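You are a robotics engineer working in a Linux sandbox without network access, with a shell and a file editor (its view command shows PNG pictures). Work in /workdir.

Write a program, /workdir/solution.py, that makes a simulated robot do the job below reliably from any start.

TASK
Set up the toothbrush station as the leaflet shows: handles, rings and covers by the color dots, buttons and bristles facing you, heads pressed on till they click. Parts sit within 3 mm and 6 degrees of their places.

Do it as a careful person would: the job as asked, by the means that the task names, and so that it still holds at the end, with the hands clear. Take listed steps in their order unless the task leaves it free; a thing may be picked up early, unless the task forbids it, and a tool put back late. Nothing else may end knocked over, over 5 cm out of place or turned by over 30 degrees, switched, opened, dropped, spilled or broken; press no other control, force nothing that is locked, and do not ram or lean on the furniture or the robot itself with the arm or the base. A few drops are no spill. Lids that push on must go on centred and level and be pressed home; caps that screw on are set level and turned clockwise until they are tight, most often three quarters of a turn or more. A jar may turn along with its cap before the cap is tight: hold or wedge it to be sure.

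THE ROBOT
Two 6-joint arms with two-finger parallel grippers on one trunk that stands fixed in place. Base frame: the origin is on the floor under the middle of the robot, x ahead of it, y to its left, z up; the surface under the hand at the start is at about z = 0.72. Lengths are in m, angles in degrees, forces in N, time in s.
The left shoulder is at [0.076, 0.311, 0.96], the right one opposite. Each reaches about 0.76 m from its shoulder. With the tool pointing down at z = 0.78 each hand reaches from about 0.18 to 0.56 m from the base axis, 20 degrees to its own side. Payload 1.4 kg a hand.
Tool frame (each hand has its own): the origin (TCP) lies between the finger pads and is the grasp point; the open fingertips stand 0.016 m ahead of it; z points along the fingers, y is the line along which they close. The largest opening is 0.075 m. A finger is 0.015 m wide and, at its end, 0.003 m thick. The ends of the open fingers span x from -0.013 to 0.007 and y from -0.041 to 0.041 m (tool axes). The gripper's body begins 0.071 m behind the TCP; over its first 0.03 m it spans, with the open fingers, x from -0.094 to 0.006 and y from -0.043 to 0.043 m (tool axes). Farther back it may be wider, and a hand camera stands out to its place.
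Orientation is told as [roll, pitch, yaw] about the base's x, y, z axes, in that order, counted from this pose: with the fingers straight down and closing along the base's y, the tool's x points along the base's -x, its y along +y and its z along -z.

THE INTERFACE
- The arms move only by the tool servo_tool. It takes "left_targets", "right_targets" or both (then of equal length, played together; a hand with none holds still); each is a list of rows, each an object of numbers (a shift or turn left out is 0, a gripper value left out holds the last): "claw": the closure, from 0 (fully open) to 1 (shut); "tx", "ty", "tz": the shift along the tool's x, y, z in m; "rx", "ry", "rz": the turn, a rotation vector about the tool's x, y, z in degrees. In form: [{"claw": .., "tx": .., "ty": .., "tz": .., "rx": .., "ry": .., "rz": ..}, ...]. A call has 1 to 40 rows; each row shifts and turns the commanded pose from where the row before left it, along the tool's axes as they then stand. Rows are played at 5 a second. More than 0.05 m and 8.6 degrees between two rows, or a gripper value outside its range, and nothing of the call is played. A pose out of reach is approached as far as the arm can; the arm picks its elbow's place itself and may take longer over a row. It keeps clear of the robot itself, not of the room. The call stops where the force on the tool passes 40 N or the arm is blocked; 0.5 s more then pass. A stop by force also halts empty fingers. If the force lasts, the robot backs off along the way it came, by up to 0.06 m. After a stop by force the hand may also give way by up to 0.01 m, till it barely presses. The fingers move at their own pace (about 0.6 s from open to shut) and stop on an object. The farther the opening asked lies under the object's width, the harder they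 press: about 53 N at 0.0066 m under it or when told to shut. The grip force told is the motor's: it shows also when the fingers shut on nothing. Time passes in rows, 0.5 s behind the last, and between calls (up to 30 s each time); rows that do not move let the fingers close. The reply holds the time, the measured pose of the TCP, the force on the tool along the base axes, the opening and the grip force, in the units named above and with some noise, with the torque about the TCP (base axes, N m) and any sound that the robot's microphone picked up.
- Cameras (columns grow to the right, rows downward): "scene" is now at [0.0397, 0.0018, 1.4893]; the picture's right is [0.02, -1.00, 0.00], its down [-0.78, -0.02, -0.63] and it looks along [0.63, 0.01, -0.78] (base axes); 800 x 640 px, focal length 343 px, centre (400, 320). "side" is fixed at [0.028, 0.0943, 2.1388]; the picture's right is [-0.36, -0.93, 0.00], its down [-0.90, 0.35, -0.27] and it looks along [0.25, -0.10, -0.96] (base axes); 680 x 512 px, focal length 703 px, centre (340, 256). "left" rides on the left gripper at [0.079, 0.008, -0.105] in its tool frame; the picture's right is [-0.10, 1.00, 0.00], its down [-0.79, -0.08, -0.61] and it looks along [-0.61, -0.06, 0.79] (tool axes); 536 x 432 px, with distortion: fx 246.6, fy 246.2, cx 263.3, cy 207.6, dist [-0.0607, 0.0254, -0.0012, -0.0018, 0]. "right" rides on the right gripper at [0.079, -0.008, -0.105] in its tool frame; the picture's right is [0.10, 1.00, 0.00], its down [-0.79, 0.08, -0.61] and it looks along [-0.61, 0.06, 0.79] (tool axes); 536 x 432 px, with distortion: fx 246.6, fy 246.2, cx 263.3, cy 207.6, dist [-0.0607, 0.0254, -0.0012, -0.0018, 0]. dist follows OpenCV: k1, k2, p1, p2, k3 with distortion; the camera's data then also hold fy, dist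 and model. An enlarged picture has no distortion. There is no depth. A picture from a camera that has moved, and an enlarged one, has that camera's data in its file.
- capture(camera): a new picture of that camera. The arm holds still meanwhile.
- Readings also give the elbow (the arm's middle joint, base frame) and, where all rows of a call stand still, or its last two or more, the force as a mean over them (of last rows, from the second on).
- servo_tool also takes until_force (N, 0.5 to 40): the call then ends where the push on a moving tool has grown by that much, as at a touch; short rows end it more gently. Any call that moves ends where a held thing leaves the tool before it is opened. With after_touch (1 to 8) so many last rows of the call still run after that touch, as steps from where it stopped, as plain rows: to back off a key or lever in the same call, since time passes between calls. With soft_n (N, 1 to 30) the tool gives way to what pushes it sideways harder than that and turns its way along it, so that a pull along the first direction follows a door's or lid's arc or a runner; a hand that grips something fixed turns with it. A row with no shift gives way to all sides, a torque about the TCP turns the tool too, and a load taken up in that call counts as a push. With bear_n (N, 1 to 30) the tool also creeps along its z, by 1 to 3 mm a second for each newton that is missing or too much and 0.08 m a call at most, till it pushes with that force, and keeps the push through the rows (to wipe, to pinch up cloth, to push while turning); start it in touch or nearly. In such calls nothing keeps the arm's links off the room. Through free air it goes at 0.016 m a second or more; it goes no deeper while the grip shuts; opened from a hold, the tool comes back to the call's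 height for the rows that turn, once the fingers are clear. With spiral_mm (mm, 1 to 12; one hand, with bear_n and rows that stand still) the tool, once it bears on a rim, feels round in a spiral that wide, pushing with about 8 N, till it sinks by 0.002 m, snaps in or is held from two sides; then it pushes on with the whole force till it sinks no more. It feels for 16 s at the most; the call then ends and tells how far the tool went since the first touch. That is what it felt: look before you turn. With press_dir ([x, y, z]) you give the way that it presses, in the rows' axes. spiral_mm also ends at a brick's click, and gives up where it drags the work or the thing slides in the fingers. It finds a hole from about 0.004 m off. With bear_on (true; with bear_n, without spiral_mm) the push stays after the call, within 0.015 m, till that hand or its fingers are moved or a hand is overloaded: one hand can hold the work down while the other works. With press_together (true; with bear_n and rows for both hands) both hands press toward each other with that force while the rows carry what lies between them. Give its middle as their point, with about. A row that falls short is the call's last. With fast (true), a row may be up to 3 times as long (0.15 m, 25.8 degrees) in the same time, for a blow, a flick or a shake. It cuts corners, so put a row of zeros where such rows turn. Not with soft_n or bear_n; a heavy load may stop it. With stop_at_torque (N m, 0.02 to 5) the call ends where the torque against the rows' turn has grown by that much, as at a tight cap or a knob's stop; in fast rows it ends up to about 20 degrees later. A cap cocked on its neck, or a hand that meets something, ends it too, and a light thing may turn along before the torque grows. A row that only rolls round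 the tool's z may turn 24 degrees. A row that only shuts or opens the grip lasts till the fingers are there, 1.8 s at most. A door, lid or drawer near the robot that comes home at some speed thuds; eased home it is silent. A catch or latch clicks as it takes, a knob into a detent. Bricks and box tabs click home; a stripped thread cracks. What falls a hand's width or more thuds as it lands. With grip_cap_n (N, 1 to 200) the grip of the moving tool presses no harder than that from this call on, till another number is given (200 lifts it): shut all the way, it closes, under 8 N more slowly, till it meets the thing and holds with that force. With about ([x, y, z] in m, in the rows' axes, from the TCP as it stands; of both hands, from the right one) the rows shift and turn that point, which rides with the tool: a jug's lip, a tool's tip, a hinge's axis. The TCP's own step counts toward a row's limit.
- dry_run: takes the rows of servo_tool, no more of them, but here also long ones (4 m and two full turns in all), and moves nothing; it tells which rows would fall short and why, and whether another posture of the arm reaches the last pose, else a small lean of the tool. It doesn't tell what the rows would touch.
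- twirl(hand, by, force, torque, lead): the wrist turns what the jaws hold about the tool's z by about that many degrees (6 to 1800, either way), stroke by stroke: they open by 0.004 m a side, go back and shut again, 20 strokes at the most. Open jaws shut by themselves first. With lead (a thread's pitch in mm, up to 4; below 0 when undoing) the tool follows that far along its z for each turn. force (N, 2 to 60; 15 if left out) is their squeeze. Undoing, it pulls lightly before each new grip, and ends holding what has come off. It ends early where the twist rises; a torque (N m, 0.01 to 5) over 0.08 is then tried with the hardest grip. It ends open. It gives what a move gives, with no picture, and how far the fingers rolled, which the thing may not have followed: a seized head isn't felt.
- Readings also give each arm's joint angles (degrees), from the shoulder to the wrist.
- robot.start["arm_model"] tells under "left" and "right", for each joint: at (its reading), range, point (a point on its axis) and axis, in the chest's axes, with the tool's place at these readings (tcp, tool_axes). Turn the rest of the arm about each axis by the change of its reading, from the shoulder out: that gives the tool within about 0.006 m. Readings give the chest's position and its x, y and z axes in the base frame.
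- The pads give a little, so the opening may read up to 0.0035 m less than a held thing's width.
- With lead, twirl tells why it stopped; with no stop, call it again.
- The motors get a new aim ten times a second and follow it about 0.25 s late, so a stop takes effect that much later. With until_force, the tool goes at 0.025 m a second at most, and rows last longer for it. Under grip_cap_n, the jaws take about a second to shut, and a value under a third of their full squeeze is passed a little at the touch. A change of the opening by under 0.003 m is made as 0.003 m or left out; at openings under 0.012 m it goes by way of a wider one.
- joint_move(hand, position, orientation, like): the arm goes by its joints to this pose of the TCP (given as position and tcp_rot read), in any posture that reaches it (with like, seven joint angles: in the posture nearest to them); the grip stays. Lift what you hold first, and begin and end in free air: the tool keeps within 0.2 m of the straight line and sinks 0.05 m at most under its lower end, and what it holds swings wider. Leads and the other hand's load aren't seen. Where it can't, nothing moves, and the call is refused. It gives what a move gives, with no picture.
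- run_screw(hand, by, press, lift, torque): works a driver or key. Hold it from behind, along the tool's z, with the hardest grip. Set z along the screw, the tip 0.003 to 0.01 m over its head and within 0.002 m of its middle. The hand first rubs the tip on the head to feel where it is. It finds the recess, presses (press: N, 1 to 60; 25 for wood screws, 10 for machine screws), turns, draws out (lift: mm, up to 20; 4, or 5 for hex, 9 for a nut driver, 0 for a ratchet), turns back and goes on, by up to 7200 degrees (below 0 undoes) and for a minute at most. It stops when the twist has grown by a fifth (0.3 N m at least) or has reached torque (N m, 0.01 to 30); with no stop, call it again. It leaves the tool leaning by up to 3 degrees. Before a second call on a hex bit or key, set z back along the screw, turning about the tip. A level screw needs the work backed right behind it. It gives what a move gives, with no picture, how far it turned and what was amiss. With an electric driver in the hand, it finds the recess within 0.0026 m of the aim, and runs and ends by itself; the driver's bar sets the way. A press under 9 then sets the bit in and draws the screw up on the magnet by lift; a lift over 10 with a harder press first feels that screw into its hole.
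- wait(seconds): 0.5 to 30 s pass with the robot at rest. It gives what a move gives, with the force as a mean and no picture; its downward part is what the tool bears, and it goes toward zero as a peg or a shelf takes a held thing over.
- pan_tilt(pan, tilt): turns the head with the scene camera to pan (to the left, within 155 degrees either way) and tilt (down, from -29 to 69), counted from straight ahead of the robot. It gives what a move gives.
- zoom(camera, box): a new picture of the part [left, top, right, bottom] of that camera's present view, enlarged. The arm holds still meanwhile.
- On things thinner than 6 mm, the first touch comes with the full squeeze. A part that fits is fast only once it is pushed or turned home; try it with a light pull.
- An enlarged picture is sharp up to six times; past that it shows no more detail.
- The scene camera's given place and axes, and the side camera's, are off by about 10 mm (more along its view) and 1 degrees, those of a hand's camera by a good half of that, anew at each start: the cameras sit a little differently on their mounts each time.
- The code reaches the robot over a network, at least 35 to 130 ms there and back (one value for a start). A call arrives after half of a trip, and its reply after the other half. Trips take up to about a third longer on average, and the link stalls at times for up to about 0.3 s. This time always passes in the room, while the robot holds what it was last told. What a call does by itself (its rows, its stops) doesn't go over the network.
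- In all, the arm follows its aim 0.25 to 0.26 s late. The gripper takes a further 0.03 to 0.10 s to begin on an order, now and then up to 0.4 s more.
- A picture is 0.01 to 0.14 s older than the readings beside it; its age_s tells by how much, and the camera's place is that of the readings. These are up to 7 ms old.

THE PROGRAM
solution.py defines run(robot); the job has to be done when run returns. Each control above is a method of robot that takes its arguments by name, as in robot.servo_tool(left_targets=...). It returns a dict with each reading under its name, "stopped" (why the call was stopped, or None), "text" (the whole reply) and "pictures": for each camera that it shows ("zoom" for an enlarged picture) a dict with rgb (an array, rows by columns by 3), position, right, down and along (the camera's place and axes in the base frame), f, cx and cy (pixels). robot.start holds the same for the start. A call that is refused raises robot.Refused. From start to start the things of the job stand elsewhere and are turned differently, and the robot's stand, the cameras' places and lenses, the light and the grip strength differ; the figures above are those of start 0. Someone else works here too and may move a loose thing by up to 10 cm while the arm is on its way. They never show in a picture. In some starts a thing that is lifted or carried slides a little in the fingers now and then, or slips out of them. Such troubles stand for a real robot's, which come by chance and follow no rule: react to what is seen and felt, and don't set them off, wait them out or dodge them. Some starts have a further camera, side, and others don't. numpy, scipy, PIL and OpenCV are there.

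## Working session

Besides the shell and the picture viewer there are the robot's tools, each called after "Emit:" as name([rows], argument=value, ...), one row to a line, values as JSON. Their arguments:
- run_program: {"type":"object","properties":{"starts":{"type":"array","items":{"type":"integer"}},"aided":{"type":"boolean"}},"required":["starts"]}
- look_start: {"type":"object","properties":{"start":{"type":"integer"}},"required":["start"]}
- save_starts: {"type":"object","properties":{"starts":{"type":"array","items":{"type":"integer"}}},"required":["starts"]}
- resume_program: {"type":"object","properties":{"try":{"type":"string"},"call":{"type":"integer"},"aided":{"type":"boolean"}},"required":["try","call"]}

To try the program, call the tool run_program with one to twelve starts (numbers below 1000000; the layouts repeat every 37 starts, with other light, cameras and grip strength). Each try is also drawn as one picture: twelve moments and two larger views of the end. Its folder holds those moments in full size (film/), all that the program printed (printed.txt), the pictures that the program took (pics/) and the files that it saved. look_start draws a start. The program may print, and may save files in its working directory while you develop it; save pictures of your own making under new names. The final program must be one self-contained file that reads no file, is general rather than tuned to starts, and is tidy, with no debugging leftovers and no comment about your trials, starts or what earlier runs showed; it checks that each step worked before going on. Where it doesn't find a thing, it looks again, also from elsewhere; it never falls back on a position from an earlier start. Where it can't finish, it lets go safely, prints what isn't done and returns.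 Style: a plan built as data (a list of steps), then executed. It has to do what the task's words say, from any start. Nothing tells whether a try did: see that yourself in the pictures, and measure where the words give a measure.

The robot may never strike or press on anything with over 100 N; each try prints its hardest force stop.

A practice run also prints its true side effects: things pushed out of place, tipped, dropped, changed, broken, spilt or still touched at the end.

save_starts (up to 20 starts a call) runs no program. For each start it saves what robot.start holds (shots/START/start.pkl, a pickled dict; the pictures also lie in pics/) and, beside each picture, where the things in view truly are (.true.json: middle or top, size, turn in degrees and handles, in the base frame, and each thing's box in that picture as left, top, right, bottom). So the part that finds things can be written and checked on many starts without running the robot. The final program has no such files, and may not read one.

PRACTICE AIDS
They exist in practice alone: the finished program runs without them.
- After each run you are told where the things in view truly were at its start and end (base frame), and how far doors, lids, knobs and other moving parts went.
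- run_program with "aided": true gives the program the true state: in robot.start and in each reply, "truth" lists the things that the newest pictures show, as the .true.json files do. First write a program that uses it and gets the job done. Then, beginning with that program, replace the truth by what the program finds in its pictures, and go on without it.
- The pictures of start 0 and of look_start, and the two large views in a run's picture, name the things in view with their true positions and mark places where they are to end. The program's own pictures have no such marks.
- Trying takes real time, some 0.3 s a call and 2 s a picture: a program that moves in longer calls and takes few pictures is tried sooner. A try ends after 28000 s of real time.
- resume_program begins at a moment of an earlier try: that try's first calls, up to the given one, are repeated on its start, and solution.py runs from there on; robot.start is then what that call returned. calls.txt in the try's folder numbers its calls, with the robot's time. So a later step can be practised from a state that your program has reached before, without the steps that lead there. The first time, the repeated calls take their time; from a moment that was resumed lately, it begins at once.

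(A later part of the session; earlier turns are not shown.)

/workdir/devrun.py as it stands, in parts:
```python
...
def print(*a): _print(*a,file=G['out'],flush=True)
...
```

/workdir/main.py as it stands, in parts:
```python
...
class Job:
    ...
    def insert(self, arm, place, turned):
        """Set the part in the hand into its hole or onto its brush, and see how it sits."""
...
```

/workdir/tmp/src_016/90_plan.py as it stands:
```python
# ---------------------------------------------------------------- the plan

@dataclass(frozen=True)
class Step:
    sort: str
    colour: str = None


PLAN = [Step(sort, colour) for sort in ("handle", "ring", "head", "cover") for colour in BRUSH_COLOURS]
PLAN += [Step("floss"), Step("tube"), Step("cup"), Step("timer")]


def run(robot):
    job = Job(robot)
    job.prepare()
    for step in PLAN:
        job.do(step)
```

```bash
cd /workdir && cat src/80_job.py
```

```text
# ---------------------------------------------------------------- actions

# Poses of the left hand as x, y, z, heading and pitch; the right hand's are mirrored.
STATION_VIEWS = ((-60, 90, 190, -25, 10), (-50, 20, 135, 5, 30), (-20, 130, 150, -55, 20))
SEARCH_VIEWS = ((-40, 300, 190, 10, 10), (110, 330, 200, 0, 25), (60, 460, 190, 45, 15), (90, 170, 240, -50, 20))
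PARKED = (256, 480, 1010, 15, 15)
ASTRAY, MOST_ASKEW = 1.4, 4.2
SHUT = 4.0
SNAP_TRAVEL = 7.0
PRESSES = (3, 7, 10, 13, 16, 19, 22, 26, 30, 34)


def viewpoint(arm, x, y, z, heading, pitch):
    return shift(x, y * arm.side, z) @ aimed(heading * arm.side, pitch)


def within(*tolerances):
    """Weights for settling: the three shifts and the three turns may be off by so much."""
    return np.diag(1 / np.array(tolerances, float))


class Job:
    """The things that the arms can do to the parts.  Each raises Trouble if it doesn't work out."""

    def __init__(self, robot):
        self.scene = Scene(robot)
        self.random = np.random.default_rng(0)
        self.misses = 0

    # Moving.

    def travel(self, arm, tool, solids=None):
        """Go to a pose by a way that keeps clear of everything."""
        goal = arm.joints_for(tool)
        if joint_margin(goal) < 1:
            raise Trouble(f"the {arm.name} arm doesn't reach there")
        solids = solids or self.scene.obstacles(arm, [arm.held])
        gaps = partial(arm.gaps, solids=solids + self.scene.other(arm).solids(), load=arm.load())
        for wanted, rounds in ((28, 4), (18, 4), (10, 8), (5, 12)):
            path = find_route(arm, goal, gaps, wanted, rounds, self.random)
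            if path is not None:
                note("travel", arm, wanted, gaps(path).min())
                arm.follow(paced(path, gaps(path)), free=True)
                arm.relax(stopped=False)
                if abs(goal - arm.joints).max() > ASTRAY:
                    note("astray", goal - arm.joints)
                    arm.follow(np.linspace(arm.joints, goal, 5)[1:])
                return
        raise Trouble(f"the {arm.name} arm finds no clear way")

    @staticmethod
    def glide(arm, tool, speed=7.0):
        """Go to a pose in a straight line."""
        path = tool_line(arm, arm.tool.world(), tool)
        if joint_margin(path[1:]).min() < 0:
            raise Trouble(f"the {arm.name} arm can't go straight there")
        path[0] = arm.joints
        arm.follow(paced(path, np.full(len(path), FAR), speed))

    def withdraw(self, arm):
        """Take the hand out from among things, if that is where it is."""
        way_back, arm.way_back = arm.way_back, None
        if way_back is not None:
            self.glide(arm, way_back)

    def park(self, arm, solids=None):
        tool = self.scene.base @ viewpoint(arm, *PARKED)
        if norm((tool - arm.tool.world())[:3, 3]) > 40:
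            self.travel(arm, tool, solids)

    def park_both(self):
        for arm in self.scene.arms:
            self.park(arm)

    # Finding.

    def prepare(self):
        """Find the station and the parts, and learn where the hands and their cameras truly are."""
        scene = self.scene
        unknown = [box((0, 900), (-700, 700), (0, 860)), box((490, 900), (-400, 400), (0, 1020))]
        for arm in scene.arms:
            arm.relax()
            self.park(arm, [solid.moved(scene.base) for solid in unknown] + arm.trunk())
        if not scene.find_station():
            raise Trouble("the station doesn't show")
        scene.overview()
        if len(scene.seen()) < len(scene.parts):
            scene.overview(TABLE_HALVES)
        scene.stands = [Frame(shift(*part.local[:2, 3], MAT_Z), solids=[part.kind.stand])
                        for part in scene.seen() if part.kind.stand]
        note("parts", scene)
        for arm in scene.arms:
            found = 0
            for view in STATION_VIEWS:
                self.travel(arm, viewpoint(arm, *view))
                if not found:
                    scene.calibrate_camera(arm)
                found += scene.calibrate_arm(arm)
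            self.park(arm)
            if not found:
                raise Trouble(f"the {arm.name} camera doesn't show the station")

    def search(self, part):
        """Look for a part from the head, then with the hands' cameras from nearer by."""
        scene = self.scene
        self.park_both()
        for regions in (MAT_HALVES, TABLE_HALVES):
            scene.overview(regions)
            if part.state != "unseen":
                return
        for arm in scene.arms:
            for view in SEARCH_VIEWS:
                with suppress(Trouble):
                    self.travel(arm, viewpoint(arm, *view))
                    scene.survey([scene.picture(arm.name)], forget=False)
                if part.state != "unseen":
                    return
            self.park(arm)
        raise Trouble(f"{part} doesn't show anywhere")

    def examine(self, part):
        """Look at a part from near by, to see better how it lies."""
        arm, tool = choose_viewpoint(self.scene, part, self.random)
        self.park(self.scene.other(arm))
        self.travel(arm, tool)
        self.scene.reconsider(arm, part, keep=True)

    # Taking.

    def approach(self, part, grasp):
        """Bring the open hand in front of a part, and make sure of the part and of the room around it."""
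        scene, arm = self.scene, grasp.arm
        before = grasp.hold @ shift(z=-standoff(part, grasp.hold) - FIRST_LOOK)
        self.park(scene.other(arm))
        arm.grip(grasp.opening)
        expected = part.world()
        self.travel(arm, expected @ before)
        scene.overview([MAT_HALVES[int(expected[1, 3] < 0)]], forget=False)
        part.doubt((4, 4, 1 + part.touched + part.kind.peg / 2), 0.3)
        share = scene.look(arm, [part], part.points(), 8)
        if share < WELL_SHOWN:
            scene.reconsider(arm, part, keep=share > 0.5)
        if part.state == "unseen":
            raise Trouble(f"{part} isn't where it was")
        if not part.kind.period or part.kind.period == 180:
            spin = heading_of(inverse(part.world()) @ expected)
            part.spin(spin - wrap(spin, part.kind.period) if part.kind.period else spin)
        moved = to_twist(inverse(expected @ grasp.hold) @ part.world() @ grasp.hold)
        if norm(moved[:3]) > 12 or norm(moved[3:]) > 15:
            raise Trouble(f"{part} has moved")
        joints = arm.joints_for(np.array(taking(part.world() @ grasp.hold, standoff(part, grasp.hold))))
        if arm.gaps(joints, scene.obstacles(arm, part.chain())).min() < (TIGHT / 2 if grasp.cost < 50 else 2 * TIGHTEST):
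            raise Trouble(f"there is no room to take {part} this way")
        arm.settle(np.eye(4), part.world() @ before, within(2.5, 2, 6, 3, 3, 3), 2)

    def grab(self, part, grasp):
        """Close the hand on a part."""
        scene, arm = self.scene, grasp.arm
        part.missed.append(part.world() @ grasp.hold)
        self.approach(part, grasp)
        arm.way_back = arm.tool.world()
        self.glide(arm, part.world() @ grasp.hold)
        part.doubt((1, 1, 0.2), 0.2)
        hidden = arm.sight(arm.tool.world()[None], scene.obstacles(arm, part.chain()))[0] < 2
        if not scene.look(arm, [part], part.points(), 4) and not hidden:
            part.lose()
            raise Trouble(f"{part} isn't between the fingers")
        arm.settle(np.eye(4), part.world() @ grasp.hold, within(1.6, 1, 0.3 * part.kind.bites[0] - 0.1, 2.5, 2.5, 2.5))
        arm.grip(0, grip_cap_n=part.kind.squeeze)
        arm.rest()
        note("gripped", part, arm.opening, arm.reply[arm.name + "_finger_force"])
        part.touched, self.misses = True, 0
        if arm.opening < SHUT:
            arm.grip(grasp.opening)
            part.lose()
            raise Trouble(f"the fingers shut on nothing instead of {part}")
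        part.attach(arm.tool)
        part.state, part.missed, arm.held = "held", [], part
        centre, axis = Z * grasp.hold[2, 3], part.local[:3, 2]
        centred = shift(*apply(part.local, centre) * (1, 0, 1)) @ swing(axis, axis * (1, 0, 1))
        part.reset(centred @ pose(part.local[:3, :3]) @ shift(*-centre), 0, 0)
        self.loosen(arm, 0, (3, 0, 5))

    def pick(self, part, grasp):
        arm = grasp.arm
        self.grab(part, grasp)
        arm.way_back = shift(z=LIFT) @ arm.tool.world()
        self.withdraw(arm)
        self.watch(arm, part.points(), 1.5)

    @staticmethod
    def loosen(arm, shifts, turns):
        """Doubt how the part sits in the hand: across it, along the pads' closing, and along it."""
        part, across, along = arm.held, arm.tool.world()[:3, 1], arm.held.world()[:3, 2]
        axes = pose(np.c_[unit(np.cross(across, along)), across, along])
        part.doubt(shifts, np.multiply(turns, (1, 1, bool(part.kind.period))), axes, inverse(part.local)[:3, 3] * Z)

    def watch(self, arm, points, slip, place=None):
        """Look at the part in the hand, which may have slipped so far, and at the place it is over."""
        part, stack = arm.held, place.stack if place else ()
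        part.flatten(part.local[1, :3])
        self.loosen(arm, np.multiply(slip, (1, 0.3, 1)), np.multiply(slip, (0.4, 2, 0.7)))
        for host in stack[:1]:
            host.doubt(0.1, (0.2, 0.2, 0.3))
        if arm.opening < SHUT or not self.scene.look(arm, [part, *stack[:1]], points, 3 + 2 * slip, bool(place), stack[1:]):
            raise Trouble(f"{part} doesn't show in the hand")

    # Putting.

    def hover(self, arm, place, turned):
        """Carry the part in the hand to above a place."""
        part = arm.held
        lifted = shift(z=part.kind.hover)
        self.travel(arm, lifted @ place.pose() @ turned @ inverse(part.local))
        mouth = apply(place.pose(), circle(25, part.kind.gate - 10))
        self.watch(arm, np.vstack([part.points(), mouth]), 2, place if place.manner == "home" else None)
        arm.settle(part.local, lifted @ place.pose() @ turned, within(1.5, 1.5, 9, 2, 2, 2 if part.kind.period else 99), 3)

    def line_up(self, arm, place, turned, gap=4.5):
        """Bring the part to where a turn of the shoulder alone takes it into the mouth of its place."""
        part, play = arm.held, arm.held.kind.play
        for attempt in range(6):
            gate = place.pose() @ turned @ shift(z=part.kind.gate)
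            arc = arm.motions(part.local)[:3, 1]
            skew = arc[:2] / arc[2]
            goal = gate @ shift(*skew * gap, gap)
            weights = within(play, play, 3.5, 2, 2, 1.4 if part.kind.period else 99)
            weights[:2, 2] = -skew / play
            errors = weights @ to_twist(inverse(goal) @ part.world())
            if attempt == 5:
                return norm(errors) < 3
            if not attempt or norm(errors) > 12:
                self.glide(arm, goal @ inverse(part.local), 5)
                arm.relax(stopped=False)
            if not arm.settle(part.local, goal, weights) and attempt and norm(errors) < 3:
                return True
            self.watch(arm, apply(gate, corners((-22, 22), (-22, 22), (-10, 28))), 0.2, place)

    def enter(self, arm, place, turned):
        """Lower the part a little, and see whether it goes into the mouth or stops on the rim."""
        part = arm.held
        gate = place.pose() @ turned @ shift(z=part.kind.gate)
        note("lined up", part, to_twist(inverse(gate) @ part.world()))
        for depth in (3, 5):
            arm.sink(part.local, gate[2, 3] - depth)
            with suppress(*[Trouble] * (part.sort == "ring")):
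                self.watch(arm, apply(gate, corners((-22, 22), (-22, 22), (-10, 40))), 0.8, place)
            note("lowered", part, to_twist(inverse(gate) @ part.world()))
            sunk = gate[2, 3] - part.world()[2, 3]
            if part.sort == "ring" or not 1 < sunk < 2.2:
                break
        return sunk > (0.5 if part.sort == "ring" else 2.2)

    @staticmethod
    def allow_for_rim(arm, place, turned):
        """A part that rests on the rim but seems to be over it is misjudged along the line of sight: aim off by that."""
        back = inverse(place.pose() @ turned @ shift(z=arm.held.kind.gate))
        foot, eye = (back @ arm.held.world())[:3, 3], (back @ arm.camera.world())[:3, 3]
        sight = unit(eye - foot)
        return turned @ shift(*sight * sight[2] / (sight[2] ** 2 + 0.05) * foot[2] * (0 < foot[2] < 4))

    def seat(self, arm, place, turned):
        """Take the part all the way down; False if it sticks on the way.  A ring is left to drop."""
        part = arm.held
        target = place.pose() @ turned @ shift(z=SNAP_TRAVEL * (part.sort == "head"))
        if part.sort == "ring":
            return True
        with suppress(Trouble):
            self.glide(arm, shift(*(target - part.world())[:3, 3]) @ arm.tool.world(), 4)
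            if part.sort == "cover":
                arm.settle(part.local, target, within(1, 1, 2, 3, 3, 99), 3)
        note("seated", part, to_twist(inverse(target) @ part.world()), arm.reply[arm.name + "_contact_force"])
        if part.world()[2, 3] - target[2, 3] > 7:
            self.glide(arm, place.pose() @ turned @ shift(z=part.kind.gate + 8) @ inverse(part.local), 5)
            self.watch(arm, part.points(), 3, place)
            return False
        if part.sort == "head" and abs(heading_of(turned)) < 7 and can_press(inverse(part.local)):
            self.press(arm, arm.joints_for(target @ inverse(part.local)))
        return True

    def insert(self, arm, place, turned):
        """Set the part in the hand into its hole or onto its brush, and see how it sits."""
        part = arm.held
        self.hover(arm, place, turned)
        arm.way_back, arm.sounds = arm.tool.world(), []
        for failed in range(5):
            aim = turned @ shift(*self.random.uniform(-1, 1, 2) * part.kind.play * (failed > 1))
            if self.line_up(arm, place, aim):
                if not self.enter(arm, place, aim):
                    turned = self.allow_for_rim(arm, place, turned)
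                elif self.seat(arm, place, turned):
                    break
        else:
            raise Trouble(f"{part} doesn't go in")
        self.let_go(arm)
        self.inspect(arm, part, place)

    @staticmethod
    def press(arm, posture):
        """Push the part in the hand along its axis, harder and harder till it clicks."""
        for force in PRESSES:
            if any("snap" in sound for sound in arm.sounds):
                break
            arm.play(np.linspace(arm.commanded(), arm.pushing(posture, arm.held.local, force), 4)[1:])
            note("press", force, arm.reply[arm.name + "_contact_force"], arm.held.world()[:3, 3], arm.sounds[-1])
        arm.play(np.linspace(arm.commanded(), arm.neutral(arm.joints), 5)[1:])

    def lay_down(self, arm, place, turned):
        """Stand or lay the part in the hand on the table."""
        part, target = arm.held, place.pose() @ turned
        with suppress(Trouble):
            self.hover(arm, place, turned)
        self.travel(arm, shift(z=14) @ target @ inverse(part.local))
        with suppress(Trouble):
            self.glide(arm, shift(z=5) @ target @ inverse(part.local), 5)
            arm.sink(part.local, target[2, 3] - 2)
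        self.let_go(arm)
        part.reluctance[arm.side] += DETOUR / 3
        part.reset(shift(*(part.local - target)[:2, 3]) @ target, (3, 3, 0.5), (0.7, 0.7, 3))
        if not self.scene.look(arm, [part], part.points(), 8):
            part.lose()

    def let_go(self, arm):
        part = arm.held
        arm.rest()
        arm.grip(min(WIDEST, arm.opening + SPARE_OPENING - 3))
        arm.way_back = arm.tool.world() @ shift(z=-standoff(part, inverse(part.local)))
        part.flatten()
        part.attach(None)
        part.state, arm.held = "loose", None
        arm.rest()
        self.withdraw(arm)

    def inspect(self, arm, part, place):
        """See whether a part that was just let go sits as it should, and if so, count it as placed."""
        kind, clicked = part.kind, any("snap" in sound for sound in arm.sounds)
        part.attach(place.host())
        seated = place.local @ turn(Z, heading_of(inverse(place.local) @ part.local))
        part.reset(seated, (1, 1, 3), (1.5, 1.5, 4 * bool(kind.period)))
        shown = self.scene.look(arm, [part, *place.stack[:1]], part.points(), 5, True, place.stack[1:])
        note("placed", part, to_twist(inverse(place.local) @ part.local))
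        if clicked if part.sort == "head" else shown and place.takes(part):
            part.state = "placed"
            part.reset(place.local @ turn(Z, heading_of(inverse(place.local) @ part.local)), 0.3, 0.7)
            if part.sort == "head":
                part.attach(None)       # The handle may have turned under it, which shows only from the front.
        elif not shown:
            part.lose()
            raise Trouble(f"{part} doesn't show in its place")

    # Whole moves.

    def take(self, part, home, waiting=()):
        """Pick up a part, for its home or else for a spot aside; or first, what is in its way."""
        scene, places = self.scene, [home] if home else []
        grasp = choose_grasp(scene, part, places)
        if grasp.cost > DETOUR:
            places += spots_for(scene, part)
            grasp = choose_grasp(scene, part, places)
        blocker = find_blocker(scene, part, places, grasp, waiting) if len(waiting) < 2 else None
        note("grasp", part, grasp, blocker)
        if blocker:
            self.take(blocker, None, (*waiting, part))
        elif np.isfinite(grasp.cost):
            self.pick(part, grasp)
        else:
            self.examine(part)
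            raise Trouble(f"there is no way to take {part} as it seems to lie")

    def put(self, arm, home=None):
        """Put the part in the hand in its home, or aside if it has none or doesn't get there."""
        part = arm.held
        places = spots_for(self.scene, part) + [home] * (home is not None and self.misses < 2)
        cost, place, turned = choose_put(self.scene, arm, places, home)
        note("put", part, cost, place.manner, place.pose()[:3, 3], heading_of(turned))
        if not np.isfinite(cost):
            raise Trouble(f"{part} can't be put anywhere as it is held")
        if place is home and place.stack and part.kind.period:
            turned = turned @ turn(Z, -np.clip(heading_of(place.pose()) / 2, -3, 3))
        self.misses += 1
        (self.insert if place.manner == "home" else self.lay_down)(arm, place, turned)

    def advance(self, part, home):
        """One move toward having a part in its home, or aside if none is given; True if that part was moved."""
        scene = self.scene
        if not scene.holder():
            if part.state == "unseen" or scene.overview():
                self.search(part)
            self.take(part, home)
        arm = scene.holder()
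        wanted = arm.held is part
        self.put(arm, home if wanted else None)
        return wanted

    def brush(self, handle):
        """A handle, and its head if that is on it."""
        return [part for part in self.scene.parts
                if part.colour == handle.colour and part.kind.period and part.state == "placed"]

    def askew(self, handle):
        """The worst heading in a brush, and the turn that makes that least."""
        headings = [heading_of(part.world()) for part in self.brush(handle)]
        return max(map(abs, headings)), -(max(headings) + min(headings)) / 2

    def straighten(self, handle):
        """Turn a handle in its hole, with all that is on it, till the brush faces the robot."""
        grasp, home = choose_grasp(self.scene, handle, [handle.home]), handle.home.local
        note("grasp", handle, grasp, None)
        if not np.isfinite(grasp.cost):
            raise Trouble(f"there is no way to turn {handle}")
        arm, heading = grasp.arm, heading_of(handle.local) + self.askew(handle)[1]
        try:
            self.grab(handle, grasp)
            self.glide(arm, handle.world() @ turn(Z, heading - heading_of(handle.world())) @ inverse(handle.local), 3)
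            arm.settle(handle.local, home @ turn(Z, heading), within(3, 3, 4, 3, 3, 1), 3)
        finally:
            if arm.held:
                self.let_go(arm)
            handle.state = "placed"
            handle.reset(home @ turn(Z, np.clip(heading_of(handle.local), -15, 15)), 0.3, 0.7)

    def review(self, part):
        """See from the head whether a placed part sits as it should; if not, it is to be done again.

        A handle can't have left its hole, but it may have turned.  Returns whether all is well.
        """
        scene, before = self.scene, part.local
        if part.sort == "handle":
            part.doubt(0.3, (0.5, 0.5, 5))
        else:
            part.doubt((1.5, 1.5, 1), (4, 4, 3 * bool(part.kind.period)), about=Z * part.kind.height / 2)
        share, _ = fit([scene.picture("scene", part.points())], [part], [part], scene.bodies(), 5)[part]
        note("review", part, share * 100, to_twist(inverse(part.home.local) @ part.local))
        if part.sort == "handle":
            part.reset(part.home.local @ turn(Z, heading_of(part.local if share > 0.4 else before)), 0.3, 0.7)
            for head in self.brush(part)[1:]:
                head.attach(part)
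            worst, cure = self.askew(part)
            note("askew", part, worst, cure)
            return worst < MOST_ASKEW or abs(cure) < 1.5
        if share < 0.3:
            part.lose()
        elif not part.home.takes(part, 1.0):
            part.state = "loose"
        return part.state == "placed"

    def recover(self):
        """After trouble: notice if a part has left the hand, and take the hands clear."""
        for arm in self.scene.arms:
            with suppress(Trouble):
                if arm.held:
                    arm.rest()
                if arm.held and arm.opening < SHUT:
                    arm.held.lose()
                    arm.held = None
                self.withdraw(arm)
```

```bash
cd /workdir && cat src/90_plan.py src/20_pieces.py
```

```text
# ---------------------------------------------------------------- the plan

MOVES_PER_STEP, CHECK_ROUNDS, PASSES = 7, 3, 3
MISHAPS = (Trouble, ArithmeticError, LookupError, ValueError, cv2.error)


@contextmanager
def attempt(job, subject):
    """Whatever goes wrong inside is told, and the hands are taken clear."""
    try:
        yield
    except MISHAPS as trouble:
        print(f"Working on {subject}: {trouble}.")
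        note("trouble", trouble)
        job.recover()


@dataclass
class Move:
    """A step: bring a part to its home, or without one, set it aside."""

    part: Part
    home: Place = None

    def carry_out(self, job):
        part, home = self.part, self.home
        for _ in range(MOVES_PER_STEP):
            if part.state == "placed" or home and any(below.state != "placed" for below in home.stack):
                return
            with attempt(job, part):
                if job.advance(part, home) and home is None:
                    return


@dataclass
class Check:
    """A step: with the hands clear, look the parts over and put right those that need it."""

    parts: list

    def carry_out(self, job):
        for rounds_left in reversed(range(CHECK_ROUNDS + 1)):
            clear_away(job)
            amiss = []
            with attempt(job, "the check"):
                amiss = [part for part in self.parts if part.state == "placed" and not job.review(part)]
            if not amiss or not rounds_left:
                return
            for part in amiss:
                if part.state == "placed":
                    with attempt(job, part):
                        job.straighten(part)
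                Move(part, part.home).carry_out(job)


def clear_away(job):
    """Put down whatever is still held and take the hands clear."""
    for arm in job.scene.arms:
        for _ in range(3):
            with attempt(job, f"the {arm.name} hand"):
                if arm.held:
                    job.put(arm)
                job.park(arm)


def assign_homes(scene, parts):
    """Handles go by their dots, and the rest of each brush onto its handle; the others have their holes."""
    heads = sorted(parts["head"], key=lambda head: head.local[1, 3])
    for head, colour in zip(heads, sorted(scene.dots, key=scene.dots.get)):
        head.colour = colour
    stacks = dict.fromkeys(scene.dots, ())
    for part in (part for sort in BRUSH_ORDER for part in parts[sort]):
        stack = stacks[part.colour]
        at = (0, 0) if stack else (BRUSH_ROW, scene.dots[part.colour])
        part.home, stacks[part.colour] = Place(shift(*at, part.kind.seat), stack), (*stack, part)
    for part in (part for sort in FRONT_ORDER for part in parts[sort]):
        part.home = Place(shift(FRONT_ROW, FRONT_PLACES[part.sort], part.kind.seat))


def make_plan(scene):
    """The leaflet's steps in order; ahead of them, setting aside what the brushes would hem in."""
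    outer_first = sorted(scene.parts, key=lambda part: -abs(part.local[1, 3]))
    parts = {sort: [part for part in outer_first if part.sort == sort] for sort in KINDS}
    assign_homes(scene, parts)
    front = [part for sort in FRONT_ORDER for part in parts[sort]]
    for part in front:
        rate_sides(scene, part)

    def moves(some):
        return [Move(part, part.home) for part in some]

    return [*(Move(part) for part in front if would_be_hemmed_in(scene, part)),
            *moves(parts["handle"]), Check(parts["handle"]),
            *moves(parts["ring"]),
            *moves(parts["head"]), Check(parts["handle"]),
            *moves(parts["cover"]), Check(parts["handle"] + parts["cover"]),
            *moves(front), Check(parts["handle"] + parts["cover"] + front)]


def run(robot):
    job = Job(robot)
    try:
        job.prepare()
    except Trouble as trouble:
        print(f"Nothing is done: {trouble}.")
        return
    plan = make_plan(job.scene)
    for _ in range(PASSES):
        for step in plan:
            step.carry_out(job)
        missing = [part for part in job.scene.parts if part.state != "placed"]
        if not missing:
            break
        plan = [step for step in plan[:-1] if isinstance(step, Move) and step.home] + plan[-1:]
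    print(f"Not in place: {', '.join(map(str, missing))}." if missing else "The station is set up.")
# ---------------------------------------------------------------- models for seeing

class Piece:
    """A convex bit of one colour, or a flat mark facing one way.

    Pieces without edges are never fitted; they only hide what lies behind them.
    """

    def __init__(self, colour, points, edges=True, facing=None):
        self.colour, self.edges, self.facing = colour, edges, facing
        self.points = np.asarray(points, float)
        self.planes = np.unique(ConvexHull(self.points).equations.round(4), axis=0)
        self.centre = (self.points.min(0) + self.points.max(0)) / 2
        self.radius = norm(self.points - self.centre).max()

    def entry(self, eye, rays):
        """Distance along each unit ray at which it enters the piece; inf on a miss."""
        depth = np.full(len(rays), np.inf)
        along = rays @ (self.centre - eye)
        near = np.flatnonzero(norm(self.centre - eye) ** 2 - along ** 2 < self.radius ** 2)
        if len(near):
            slope = rays[near] @ self.planes[:, :3].T + 1e-12
            cut = -(self.planes[:, :3] @ eye + self.planes[:, 3]) / slope
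            enter = np.where(slope < 0, cut, 0).max(1)
            leave = np.where(slope > 0, cut, np.inf).min(1)
            depth[near] = np.where((0 < enter) & (enter < leave), enter, np.inf)
        return depth

    def shows(self, eye):
        return self.facing is None or unit(eye - self.centre) @ self.facing > 0.1

    def rim(self, eye):
        """Indices of the corners on the outline as seen from the eye, in order."""
        ahead = -self.planes[np.argmax(self.planes[:, :3] @ eye + self.planes[:, 3]), :3]
        right = unit(np.cross(ahead, np.eye(3)[np.argmin(abs(ahead))]))
        flat = (self.points - eye) @ np.c_[right, np.cross(ahead, right), ahead]
        flat = flat[:, :2] / np.maximum(flat[:, 2:], 1e-6)
        return cv2.convexHull((flat - flat.mean(0)).astype(np.float32), returnPoints=False)[:, 0]


def circle(radius, z, facets=36):
    angle = np.arange(facets) * 2 * np.pi / facets
    return np.c_[radius * np.cos(angle), radius * np.sin(angle), np.full(facets, z)]


def lathe(colour, *profile, at=np.eye(4), facets=36, edges=True):
    """A round piece from (height, radius) pairs."""
    return Piece(colour, apply(at, np.vstack([circle(r, z, facets) for z, r in profile])), edges)


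def mark(colour, outline, at):
    points = np.vstack([outline, outline + 0.05 * Z])
    return Piece(colour, apply(at, points), facing=at[:3, 2])


def disc(colour, radius, at):
    return mark(colour, circle(radius, 0), at)


def corners(xs, ys, zs):
    return np.array([(x, y, z) for x in xs for y in ys for z in zs], float)


def block(colour, xs, ys, zs, edges=True):
    return Piece(colour, corners(xs, ys, zs), edges)


class Frame:
    """A pose relative to a parent, how sure it is, and the pieces and solids that ride on it."""

    def __init__(self, local=np.eye(4), parent=None, pieces=(), solids=()):
        self.local, self.parent = local.copy(), parent
        self.pieces, self.solids = list(pieces), list(solids)
        self.covariance = np.zeros((6, 6))

    def chain(self):
        return [self] + (self.parent.chain() if self.parent else [])

    def world(self):
        return self.parent.world() @ self.local if self.parent else self.local

    def points(self):
        return apply(self.world(), np.vstack([piece.points for piece in self.pieces]))

    def placed_solids(self):
        return [solid.moved(self.world()) for solid in self.solids]

    def attach(self, parent):
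        world = self.world()
        self.parent = parent
        self.local = inverse(parent.world()) @ world if parent else world

    def doubt(self, shifts, turns, axes=None, about=(0, 0, 0)):
        """Add uncertainty, given along world axes (or others) about a point of the frame."""
        axes = np.eye(3) if axes is None else axes[:3, :3]
        back = self.world()[:3, :3].T @ axes
        lever = np.radians(np.cross(about, back.T).T)
        spread = np.block([[back, lever], [np.zeros((3, 3)), back]])
        spread = spread * np.r_[np.broadcast_to(shifts, 3), np.broadcast_to(turns, 3)]
        self.covariance = self.covariance + spread @ spread.T

    def reset(self, local, shifts, turns, **where):
        self.local, self.covariance = local.copy(), np.zeros((6, 6))
        self.doubt(shifts, turns, **where)
```

```bash
cd /workdir && cat lk.py && ls runs && python tmp/ty.py $(python -c "
import sys; sys.path.insert(0,'tmp')
import ty
print(' '.join(c[0].split('/')[-1] for c in ty.CASES if abs(c[1])>=4))
") ; python -c "
import sys; sys.path.insert(0,'tmp')
import ty
for c in ty.CASES: print(c)"
```

```text
"""dev: replay looks/surveys: python lk.py RUN cols size n[b] ...   (b: overlay before the fit; r: raw)"""
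import sys,glob,pickle,cv2,numpy as np
import devrun; from dv import *
class Run:
    def __init__(s,name):
        s.d=sorted(glob.glob(f'/workdir/runs/{name.rstrip("/")}*'))[0]; s.looks=pickle.load(open(s.d+'/looks.pkl','rb'))
    def at(s,n): return min(s.looks,key=lambda l:abs(l['n']-n))
    def load(s,l):
        job=devrun.restore(l['state']); S=job.scene
        views=[View(balanced(cv2.imread(f'{s.d}/raw/{n:04d}.jpg')[...,::-1],S.gains[c]),f,ctr,S.cameras[c]) for n,c,f,ctr in l['views']]
        return job,S,views
    def redo(s,l,S,views):
        it=iter(views); S.picture=lambda *a,**k: next(it)
        parts=[S.parts[i] for i in l['parts']]
        return S.look(S.arms[l['arm']],parts,None,l['reach'],len(views)>1,[S.parts[i] for i in l['marks']])
if __name__=='__main__':
    R=Run(sys.argv[1]); cols,size=int(sys.argv[2]),int(sys.argv[3]); ims=[]
    for a in sys.argv[4:]:
        l=R.at(int(a.rstrip('brf'))); job,S,views=R.load(l)
        if l['kind']=='look':
            T=[S.parts[i] for i in l['parts']+l['marks']]; b=T[0].local.copy()
            if 'b' not in a: r=R.redo(l,S,views); print(l['n'],T[0],'share %.2f'%r,to_twist(inverse(b)@T[0].local).round(1))
            T=T+[S.station]*('f' in a)
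        else: T=S.seen()
        for v in views:
            i=np.clip(v.image,0,255).astype(np.uint8) if 'r' in a else overlay(v,T,S.bodies(),crop='f' not in a,pad=40)
            i=np.ascontiguousarray(i); cv2.putText(i,str(l['n']),(4,24),0,.8,(255,255,0),2); ims.append(i)
    fitsheet(ims,cols=cols,size=size)
001_start0
003_start0
004_start0
005_start0
006_start0
006_start3
006_start8
007_start0
008_start0
009_start0
009_start1
009_start11
009_start2
009_start4
009_start5
009_start7
009_start8
010_start0
010_start3
011_start0
012_start0
013_start0
014_start0
015_start0
016_start0
017_start0
017_start1
017_start5
017_start7
018_start1
018_start10
018_start2
018_start3
018_start4
018_start5
018_start6
018_start7
019_start10
019_start11
019_start37
019_start38
019_start44
019_start5
019_start8
019_start9
020_start9
021_start9
022_start9
023_start9
024_start10
024_start12
024_start13
024_start14
024_start5
024_start8
025_start45
025_start50
026_start15
026_start16
026_start17
026_start18
026_start19
026_start50
('/workdir/runs/018_start1', -4.0, 1128, 1040)
('/workdir/runs/018_start2', 4.0, 902, 767)
('/workdir/runs/018_start3', 5.0, 833, 763)
('/workdir/runs/018_start4', 13.0, 1159, 1062)
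('/workdir/runs/018_start6', -3.0, 833, 742)
('/workdir/runs/018_start7', -7.0, 955, 859)
('/workdir/runs/019_start11', -5.0, 960, 864)
('/workdir/runs/019_start37', 0.0, 922, 834)
('/workdir/runs/019_start38', -4.0, 1048, 962)
('/workdir/runs/019_start9', 1.0, 955, 861)
('/workdir/runs/024_start10', -1.0, 1101, 1016)
('/workdir/runs/024_start12', 0.0, 937, 845)
('/workdir/runs/024_start13', 2.0, 1017, 925)
('/workdir/runs/024_start14', -1.0, 1043, 945)
('/workdir/runs/024_start5', -1.0, 993, 895)
('/workdir/runs/024_start8', 0.0, 999, 909)
('/workdir/runs/026_start15', 1.0, 1141, 1017)
('/workdir/runs/026_start16', 2.0, 1181, 1085)
('/workdir/runs/026_start17', -2.0, 976, 878)
('/workdir/runs/026_start18', 4.0, 1265, 1159)
('/workdir/runs/026_start19', 2.0, 1194, 1098)
('/workdir/runs/026_start50', 1.0, 1347, 1205)
```

```bash
cd /workdir && cat src/60_scene.py
```

```text
# ---------------------------------------------------------------- what stands where

TABLE_HEIGHT = 720.0
HEAD_AIMS = ((0, 62), (0, 45), (25, 55), (-25, 55))
MAT = ((-100.5, 196), (-396, 396))
SUPPORTS = ((0.0, (-65, 65), (-130, 130)), (MAT_Z, (-104, 200), (-400, 400)), (TABLE_Z, (-999, 999), (-999, 999)))
MAT_HALVES = [corners((-130, 330), ys, (TABLE_Z, 20)) for ys in ((-25, 480), (-480, 25))]
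TABLE_HALVES = [corners((-170, 560), ys, (TABLE_Z, 20)) for ys in ((-30, 620), (-620, 30))]
HEADINGS = turn(Z, np.arange(0, 360, 15))
RESTS = {"upright": HEADINGS[:12:2], "lying": HEADINGS @ turn(Y, 90),
         "leaning": HEADINGS @ turn(Y, 45), "upside down": HEADINGS[:12:2] @ turn(X, 180)}
# For each way to rest: the doubt of height, tilt and heading, and how much less likely it is.
REST_DOUBTS = {"upright": (1, 0.7, 0, 0), "lying": (1, 3, 8, 0.11),
               "leaning": (5, 12, 12, 0.15), "upside down": (1, 0.7, 0, 0.12)}
LEAFLET_LEAN = turn(Y, 29)
WELL_SHOWN = 0.68


def fixtures():
    """The table with its basket, the mat, the station and the leaflet (origin at its foot)."""
    basket = (101, 388), (-603, -420), (TABLE_Z, 24)
    table = Frame(pieces=[block("wood", (-162, 578), (-600, 600), (-70, TABLE_Z), edges=False),
                          block("paper", *basket, edges=False)],
                  solids=[box((-165, 600), (-620, 620), (-120, TABLE_Z), slack=4), box(*basket)])
    mat = Frame(pieces=[block("mat", *MAT, (MAT_Z - 0.1, MAT_Z))],
                solids=[box(*SUPPORTS[1][1:], (-60, MAT_Z), slack=4)])
    station = Frame(pieces=station_pieces(), solids=[box(*SUPPORTS[0][1:], (-60, 0), slack=3)])
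    sheet = corners((0, 0.1), (-211, 211), (0, 307))
    leaflet = Frame(shift(230, 0, TABLE_Z), pieces=[Piece("paper", apply(LEAFLET_LEAN, sheet))],
                    solids=[box((-1, 60), (-214, 214), (0, 310)).moved(LEAFLET_LEAN)])
    return table, mat, station, leaflet


class Scene:
    """The robot's picture of the table, and the ways to keep it true."""

    def __init__(self, robot):
        self.robot = robot
        self.arms = [Arm(robot, name) for name in SIDES]
        self.table, self.mat, self.station, self.leaflet = self.fixtures = fixtures()
        self.stands = []
        self.parts = [Part(sort, colour) for sort in KINDS for colour in
                      (BRUSH_COLOURS if sort in ("handle", "ring", "cover") else [None] * (4 if sort == "head" else 1))]
        self.head, self.dots = Frame(), {}
        self.lenses = {arm.name: arm.lens for arm in self.arms}
        self.cameras = {"scene": self.head} | {arm.name: arm.camera for arm in self.arms}
        self.gains = dict.fromkeys(self.cameras, np.ones(3, np.float32))
        self.stand_at(shift(-350, 0, TABLE_Z - TABLE_HEIGHT))

    def stand_at(self, base):
        self.base = base
        for arm in self.arms:
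            arm.base = base
            arm.refresh()

    def seen(self):
        return [part for part in self.parts if part.state != "unseen"]

    def bodies(self):
        """Everything that shows in pictures."""
        limbs = [limb for arm in self.arms for limb in arm.links + arm.fingers if limb.pieces]
        return [*self.fixtures, *self.seen(), *limbs]

    def obstacles(self, arm, but=()):
        things = [thing for thing in (*self.fixtures, *self.stands, *self.seen()) if thing not in but]
        return [solid for thing in things for solid in thing.placed_solids()] + arm.trunk()

    def other(self, arm):
        return next(other for other in self.arms if other is not arm)

    def holder(self):
        return next((arm for arm in self.arms if arm.held), None)

    def view_of(self, camera, picture):
        return View(balanced(picture["rgb"], self.gains[camera]), picture["f"],
                    (picture["cx"] - 0.5, picture["cy"] - 0.5), self.cameras[camera])

    def picture(self, camera, points=None, margin=12.0):
        """A picture that holds the points, as much enlarged as they allow; all the view without."""
        lens = self.lenses[camera]
        size = np.array(lens["rgb"].shape[1::-1], float)
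        middle, half = size / 2, size / 2
        if points is not None:
            local = apply(inverse(self.cameras[camera].world()), points)
            depth = np.maximum(local[:, 2:], 20)
            pixels = lens["f"] * local[:, :2] / depth + (lens["cx"], lens["cy"])
            spare = margin * lens["f"] / np.median(depth)
            low, high = np.clip(pixels.min(0) - spare, 0, size), np.clip(pixels.max(0) + spare, 0, size)
            half = half * np.clip(max((high - low) / size), 1 / 6, 1)
            middle = np.clip((low + high) / 2, half, size - half)
        reply = self.robot.zoom(camera=camera, box=np.r_[middle - half, middle + half].tolist())
        return self.view_of(camera, reply["pictures"]["zoom"])

    def balance(self, camera, view):
        """Correct a camera's colour cast by the mat's known colour."""
        evidence = Evidence(view, self.bodies())
        shown = evidence.view.image[evidence.known == COLOURS.index("mat")]
        tint = np.median(shown, 0) if len(shown) > 300 else MAT_TINT
        gains = self.gains[camera] * MAT_TINT * tint.mean() / tint
        if tint[1] > 0.95 * tint[0]:
            gains = np.clip(gains / gains.mean(), 0.75, 1.33).astype(np.float32)
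            self.gains[camera], view.image = gains, balanced(view.image, gains / self.gains[camera])

    @staticmethod
    def slide(body, evidence, reach):
        """Slide a body along its level to where its colours show best; returns the area that agrees."""
        anchor = body.local[:3, 3]
        offset, score, _ = evidence.match(body, reach)
        body.local = pose(body.local[:3, :3], evidence.view.on_level(evidence.view.project(anchor) + offset, anchor[2]))
        return score

    def find_station(self):
        """Find the station with the head's camera and make it the origin; False if it doesn't show."""
        for pan, tilt in HEAD_AIMS:
            self.robot.pan_tilt(pan=pan, tilt=tilt)
            self.robot.wait(seconds=0.5)
            self.lenses["scene"] = self.robot.capture(camera="scene")["pictures"]["scene"]
            told = camera_pose(self.lenses["scene"])
            self.head.local = self.base @ told
            view = self.picture("scene")
            self.balance("scene", view)
            evidence, guesses = Evidence(view, []), []
            for yaw in range(-30, 31, 6):
                guess = Frame(turn(Z, yaw), pieces=self.station.pieces + self.mat.pieces)
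                self.slide(guess, evidence, 300)
                guesses.append((self.slide(guess, evidence, 40), guess.local))
            self.head.reset(inverse(max(guesses, key=lambda guess: guess[0])[1]) @ self.head.local, 10, 1)
            self.head.doubt(10, (0, 0, 3), about=apply(inverse(self.head.local), np.zeros(3)))
            self.balance("scene", view)
            marks = [self.station, self.mat]
            fit([view], marks, [self.head], marks, 30)
            self.head.doubt(3, 0.3)
            views = [view, self.picture("scene", self.station.points())]
            if fit(views, marks, [self.head], marks, 5)[self.station][0] > 0.6:
                found = self.head.local @ inverse(told)
                level = turn(Z, heading_of(found))
                self.stand_at(shift(*self.head.local[:3, 3] - apply(level, told[:3, 3])) @ level)
                self.read_dots(views[1])
                self.find_leaflet(view)
                return True
        return False

    def read_dots(self, view):
        spots = view.project(np.array([apply(shift(DOT_ROW, y), circle(3, 0, 12)) for y in BRUSH_PLACES]))
        colours = np.median(view.sample(spots), 1)[:, None]
        hues = cv2.cvtColor(colours, cv2.COLOR_RGB2HSV)[..., 0]
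        places, choices = linear_sum_assignment(abs(wrap(hues - COLOUR_TABLE[:len(BRUSH_COLOURS), 0])))
        self.dots = {BRUSH_COLOURS[choice]: BRUSH_PLACES[place] for place, choice in zip(places, choices)}

    def find_leaflet(self, view):
        evidence = Evidence(view, [self.table, self.mat, self.station])
        for reach in (120, 30):
            self.slide(self.leaflet, evidence, reach)
        self.leaflet.doubt((15, 15, 1), (0.2, 2, 3))
        fit([view], [self.leaflet], [self.leaflet], self.fixtures, 25)

    def lay(self, part, orientation, view, pixel):
        """Put a part, turned so, on whatever lies behind a pixel, with its middle on that pixel."""
        centred = orientation @ shift(z=-part.kind.height / 2)
        part.local = centred
        above = -part.points()[:, 2].min() + part.kind.peg * (not part.touched)
        for level, xs, ys in SUPPORTS:
            middle = view.on_level(pixel, level + above)
            if xs[0] < middle[0] < xs[1] and ys[0] < middle[1] < ys[1]:
                break
        part.local = shift(*middle) @ centred

    def best_rest(self, part, evidence, pixel, orientations, reach):
        """Lay a part near a pixel in that of the orientations which its colours speak for most."""
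        guesses = []
        for orientation in orientations:
            self.lay(part, orientation, evidence.view, pixel)
            offset, score, _ = evidence.match(part, reach)
            guesses.append((score, pixel + offset, orientation))
        score, pixel, orientation = max(guesses, key=lambda guess: guess[0])
        self.lay(part, orientation, evidence.view, pixel)
        return score, pixel, orientation

    def merit(self, part, views, evidence, most=0.0):
        """Fit a part from where it is guessed to be, and rate the outcome by its outline and its colours."""
        doubt, fits = part.covariance, []
        for _, same in groupby(views, lambda view: view.frame):
            part.covariance = doubt
            fits.append(fit(list(same), [part], [part], self.bodies() + [part], 6)[part])
        shares, lengths = np.transpose(fits)
        share, length = np.average(shares, weights=lengths), lengths.sum()
        _, score, area = evidence.match(part)
        framed = evidence.view.contains(evidence.view.project(part.points())).mean()
        note(part, share, length, score / max(area, 40), most)
        return share * min(1, length / 40) * np.clip(score / max(most, 0.6 * area, 1), 0, 1) * (0.5 + 0.5 * framed)

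    def explain(self, part, views, evidence, seed):
        """How well the part explains a patch of colour, and its likeliest pose there with its doubt."""
        kind, found = part.kind, [(0, None, None)]
        rolls = turn(Z, np.arange(0, kind.period or 1, 15))
        guesses = {rest: self.best_rest(part, evidence, seed, RESTS[rest], 8 + kind.height / 2) for rest in kind.rests}
        most = max(score for score, *_ in guesses.values())
        for rest, (score, pixel, orientation) in guesses.items():
            if score < max(40, 0.4 * most):
                continue
            self.best_rest(part, evidence, pixel, orientation @ rolls, 8)
            height, tilt, heading, rarity = REST_DOUBTS[rest]
            part.reset(part.local, (3, 3, height), (tilt, tilt, heading), about=Z * kind.height / 2)
            part.doubt(0, (0, 0, 10 * bool(kind.period)), axes=part.local)
            found.append((self.merit(part, views, evidence, most) - rarity, part.local, part.covariance))
        return max(found, key=lambda guess: guess[0])

    def explain_at_home(self, part, views, evidence):
        """The same for a part that may be in or on its home, turned in any way."""
        found = []
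        for heading, height in product(np.arange(0, part.kind.period or 1, 30), (0, 8)):
            part.reset(part.home.pose() @ turn(Z, heading) @ shift(z=height), (1.5, 1.5, 4), (4, 4, 15 * bool(part.kind.period)))
            found.append((self.merit(part, views, evidence), part.local, part.covariance))
        return max(found, key=lambda guess: guess[0])

    def find(self, alike, views, evidences):
        """Look for unseen parts that look alike, wherever their colours show."""
        found = []
        for evidence in evidences:
            found += [(*self.explain_at_home(part, views, evidence), part) for part in alike if part.touched and part.home]
            for seed in evidence.seeds(alike[0], 2 + 2 * len(alike)):
                found.append((*self.explain(alike[0], views, evidence, seed), None))
                if len(alike) == 1 and found[-1][0] > 0.7:
                    break
        taken = []
        for merit, local, covariance, owner in sorted(found, key=lambda guess: -guess[0]):
            part = owner or next((part for part in alike if part not in taken), None)
            if merit < 0.35 or part is None:
                break
            middle = apply(local, Z * part.kind.height / 2)
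            if part not in taken and all(norm(other.middle() - middle) > 20 for other in taken):
                part.local, part.covariance, part.state = local, covariance, "loose"
                part.attach(owner and owner.home.host())
                taken.append(part)
                for evidence in evidences:
                    evidence.include(part)

    def is_gone(self, part, views):
        """Whether the head's views show that a part is no longer there.  If it has only shifted, it is followed."""
        views = [view for view in views if view.frame is self.head and view.contains(view.project(part.points()), 8).all()]
        outlines = [Outline(view, part, self.bodies()) for view in views]
        outlines = [outline for outline in outlines if len(outline.points) >= 8]
        for outline in outlines:
            outline.search(3)
        share, length = support(outlines, 2.0)
        if length < 40 or share > 0.5:
            return False
        shifted = Frame(part.world(), pieces=part.pieces)
        shifted.doubt((6, 6, 0.5), 0.5)
        others = [body for body in self.bodies() if body is not part]
        if fit(views, [shifted], [shifted], others + [shifted], 10)[shifted][0] < 0.55:
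            return True
        if norm((shifted.local - part.world())[:3, 3]) > 8:
            part.attach(None)
            part.local, part.covariance = shifted.local, shifted.covariance
        return False

    def survey(self, views, forget=True):
        """Look for the unseen parts and for loose ones that the views show to be gone.

        Returns those that were gone and don't show elsewhere; unless forgotten, they stay as they were.
        """
        gone = {part: (part.parent, part.local, part.covariance) for part in self.parts
                if part.state == "loose" and self.is_gone(part, views)}
        for part in gone:
            part.lose()
        missing = [part for part in self.parts if part.state == "unseen"]
        if missing:
            evidences = [Evidence(view, self.bodies()) for view in views]
            for _, alike in groupby(missing, lambda part: (part.sort, part.sort == "head" or part.colour)):
                self.find(list(alike), views, evidences)
        note("survey", self, views, gone, missing)
        lost = [part for part in gone if part.state == "unseen"]
        if not forget:
            for part in lost:
                part.parent, part.local, part.covariance = gone[part]
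                part.state = "loose"
        return lost

    def overview(self, regions=MAT_HALVES, forget=True):
        return self.survey([self.picture("scene", region, 0) for region in regions], forget)

    def look(self, arm, parts, points, reach, overhead=False, marks=()):
        """Correct where the hand and the parts are by new pictures.

        Returns the share of the first part's outline that they bear out; 0 if they don't match.
        """
        views = [self.picture(camera, points) for camera in [arm.name] + ["scene"] * overhead]
        free, targets, bodies = [arm.tool, *parts], [self.station, *parts, *marks], self.bodies()
        before = [(frame.local, frame.covariance) for frame in free]
        note("looking", self, arm, views, parts, marks, reach)
        outcomes = [(0.0, before)]
        for widening in (1, 3):
            for frame, (local, covariance) in zip(free, before):
                frame.local, frame.covariance = local, covariance * widening ** 2
            shares = fit(views, targets, free, bodies, reach * widening)
            note("look", views, targets, bodies, shares, free, before)
            (share, length), (station_share, station_length) = shares[parts[0]], shares[self.station]
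            if share > max(0.38, outcomes[-1][0] + 0.1) and length > 15 and (station_share > 0.5 or station_length < 60):
                outcomes.append((share, [(frame.local, frame.covariance) for frame in free]))
            if outcomes[-1][0] > WELL_SHOWN:
                break
        share, after = outcomes[-1]
        for frame, (local, covariance) in zip(free, after):
            frame.local, frame.covariance = local, covariance
        if share:
            arm.learn()
        return share

    def reconsider(self, arm, part, keep):
        """Seek a part anew, from the head and from a hand.  If it isn't found it is unseen, or else kept as it was."""
        before = part.parent, part.local, part.covariance
        views = [self.picture(camera, part.middle() + corners(*[(-110, 110)] * 3)) for camera in ("scene", arm.name)]
        part.lose()
        self.survey(views, forget=False)
        if part.state == "unseen" and keep:
            (part.parent, part.local, part.covariance), part.state = before, "loose"

    def calibrate_camera(self, arm):
        """Find how the hand's camera sits on its mount, from pictures of the fingers."""
        shots = []
        for opening in (25, 60):
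            arm.grip(opening)
            arm.rest()
            tips = apply(arm.tool.world(), corners((-30, 10), (-45, 45), (-30, 20)))
            shots.append((self.picture(arm.name, tips), [Frame(finger.local, arm.tool, finger.pieces) for finger in arm.fingers]))
        for reach, doubt in ((14, (7, 0.7)), (3, (3, 0.5))):
            arm.camera.reset(arm.camera.local, *doubt)
            shares = [fit([view], fingers, [arm.camera], fingers + [arm.tool], reach) for view, fingers in shots]
        note("camera", arm, shares)
        if min(share for found in shares for share, _ in found.values()) < 0.35:
            raise Trouble(f"the {arm.name} camera doesn't show its fingers")

    def calibrate_arm(self, arm):
        """Find where the hand is, from a picture of the station."""
        view, marks, bodies = self.picture(arm.name, self.station.points(), 70), [self.station, self.mat], self.bodies()
        self.balance(arm.name, view)
        arm.tool.doubt(3, 0.3)
        prior = arm.tool.covariance
        Evidence(view, [arm.tool, *arm.fingers]).align(arm.tool, marks)
        for reach in (12, 4):
            arm.tool.covariance = prior
            shares = fit([view], marks, [arm.tool], bodies, reach)
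        note("look", [view], marks, bodies, shares, [arm.tool], [(arm.tool_at(arm.joints), prior)])
        if shares[self.station][0] < 0.6:
            arm.refresh()
            return False
        arm.tool.doubt(0.3, 0.05)
        arm.learn()
        self.balance(arm.name, view)
        return True
```

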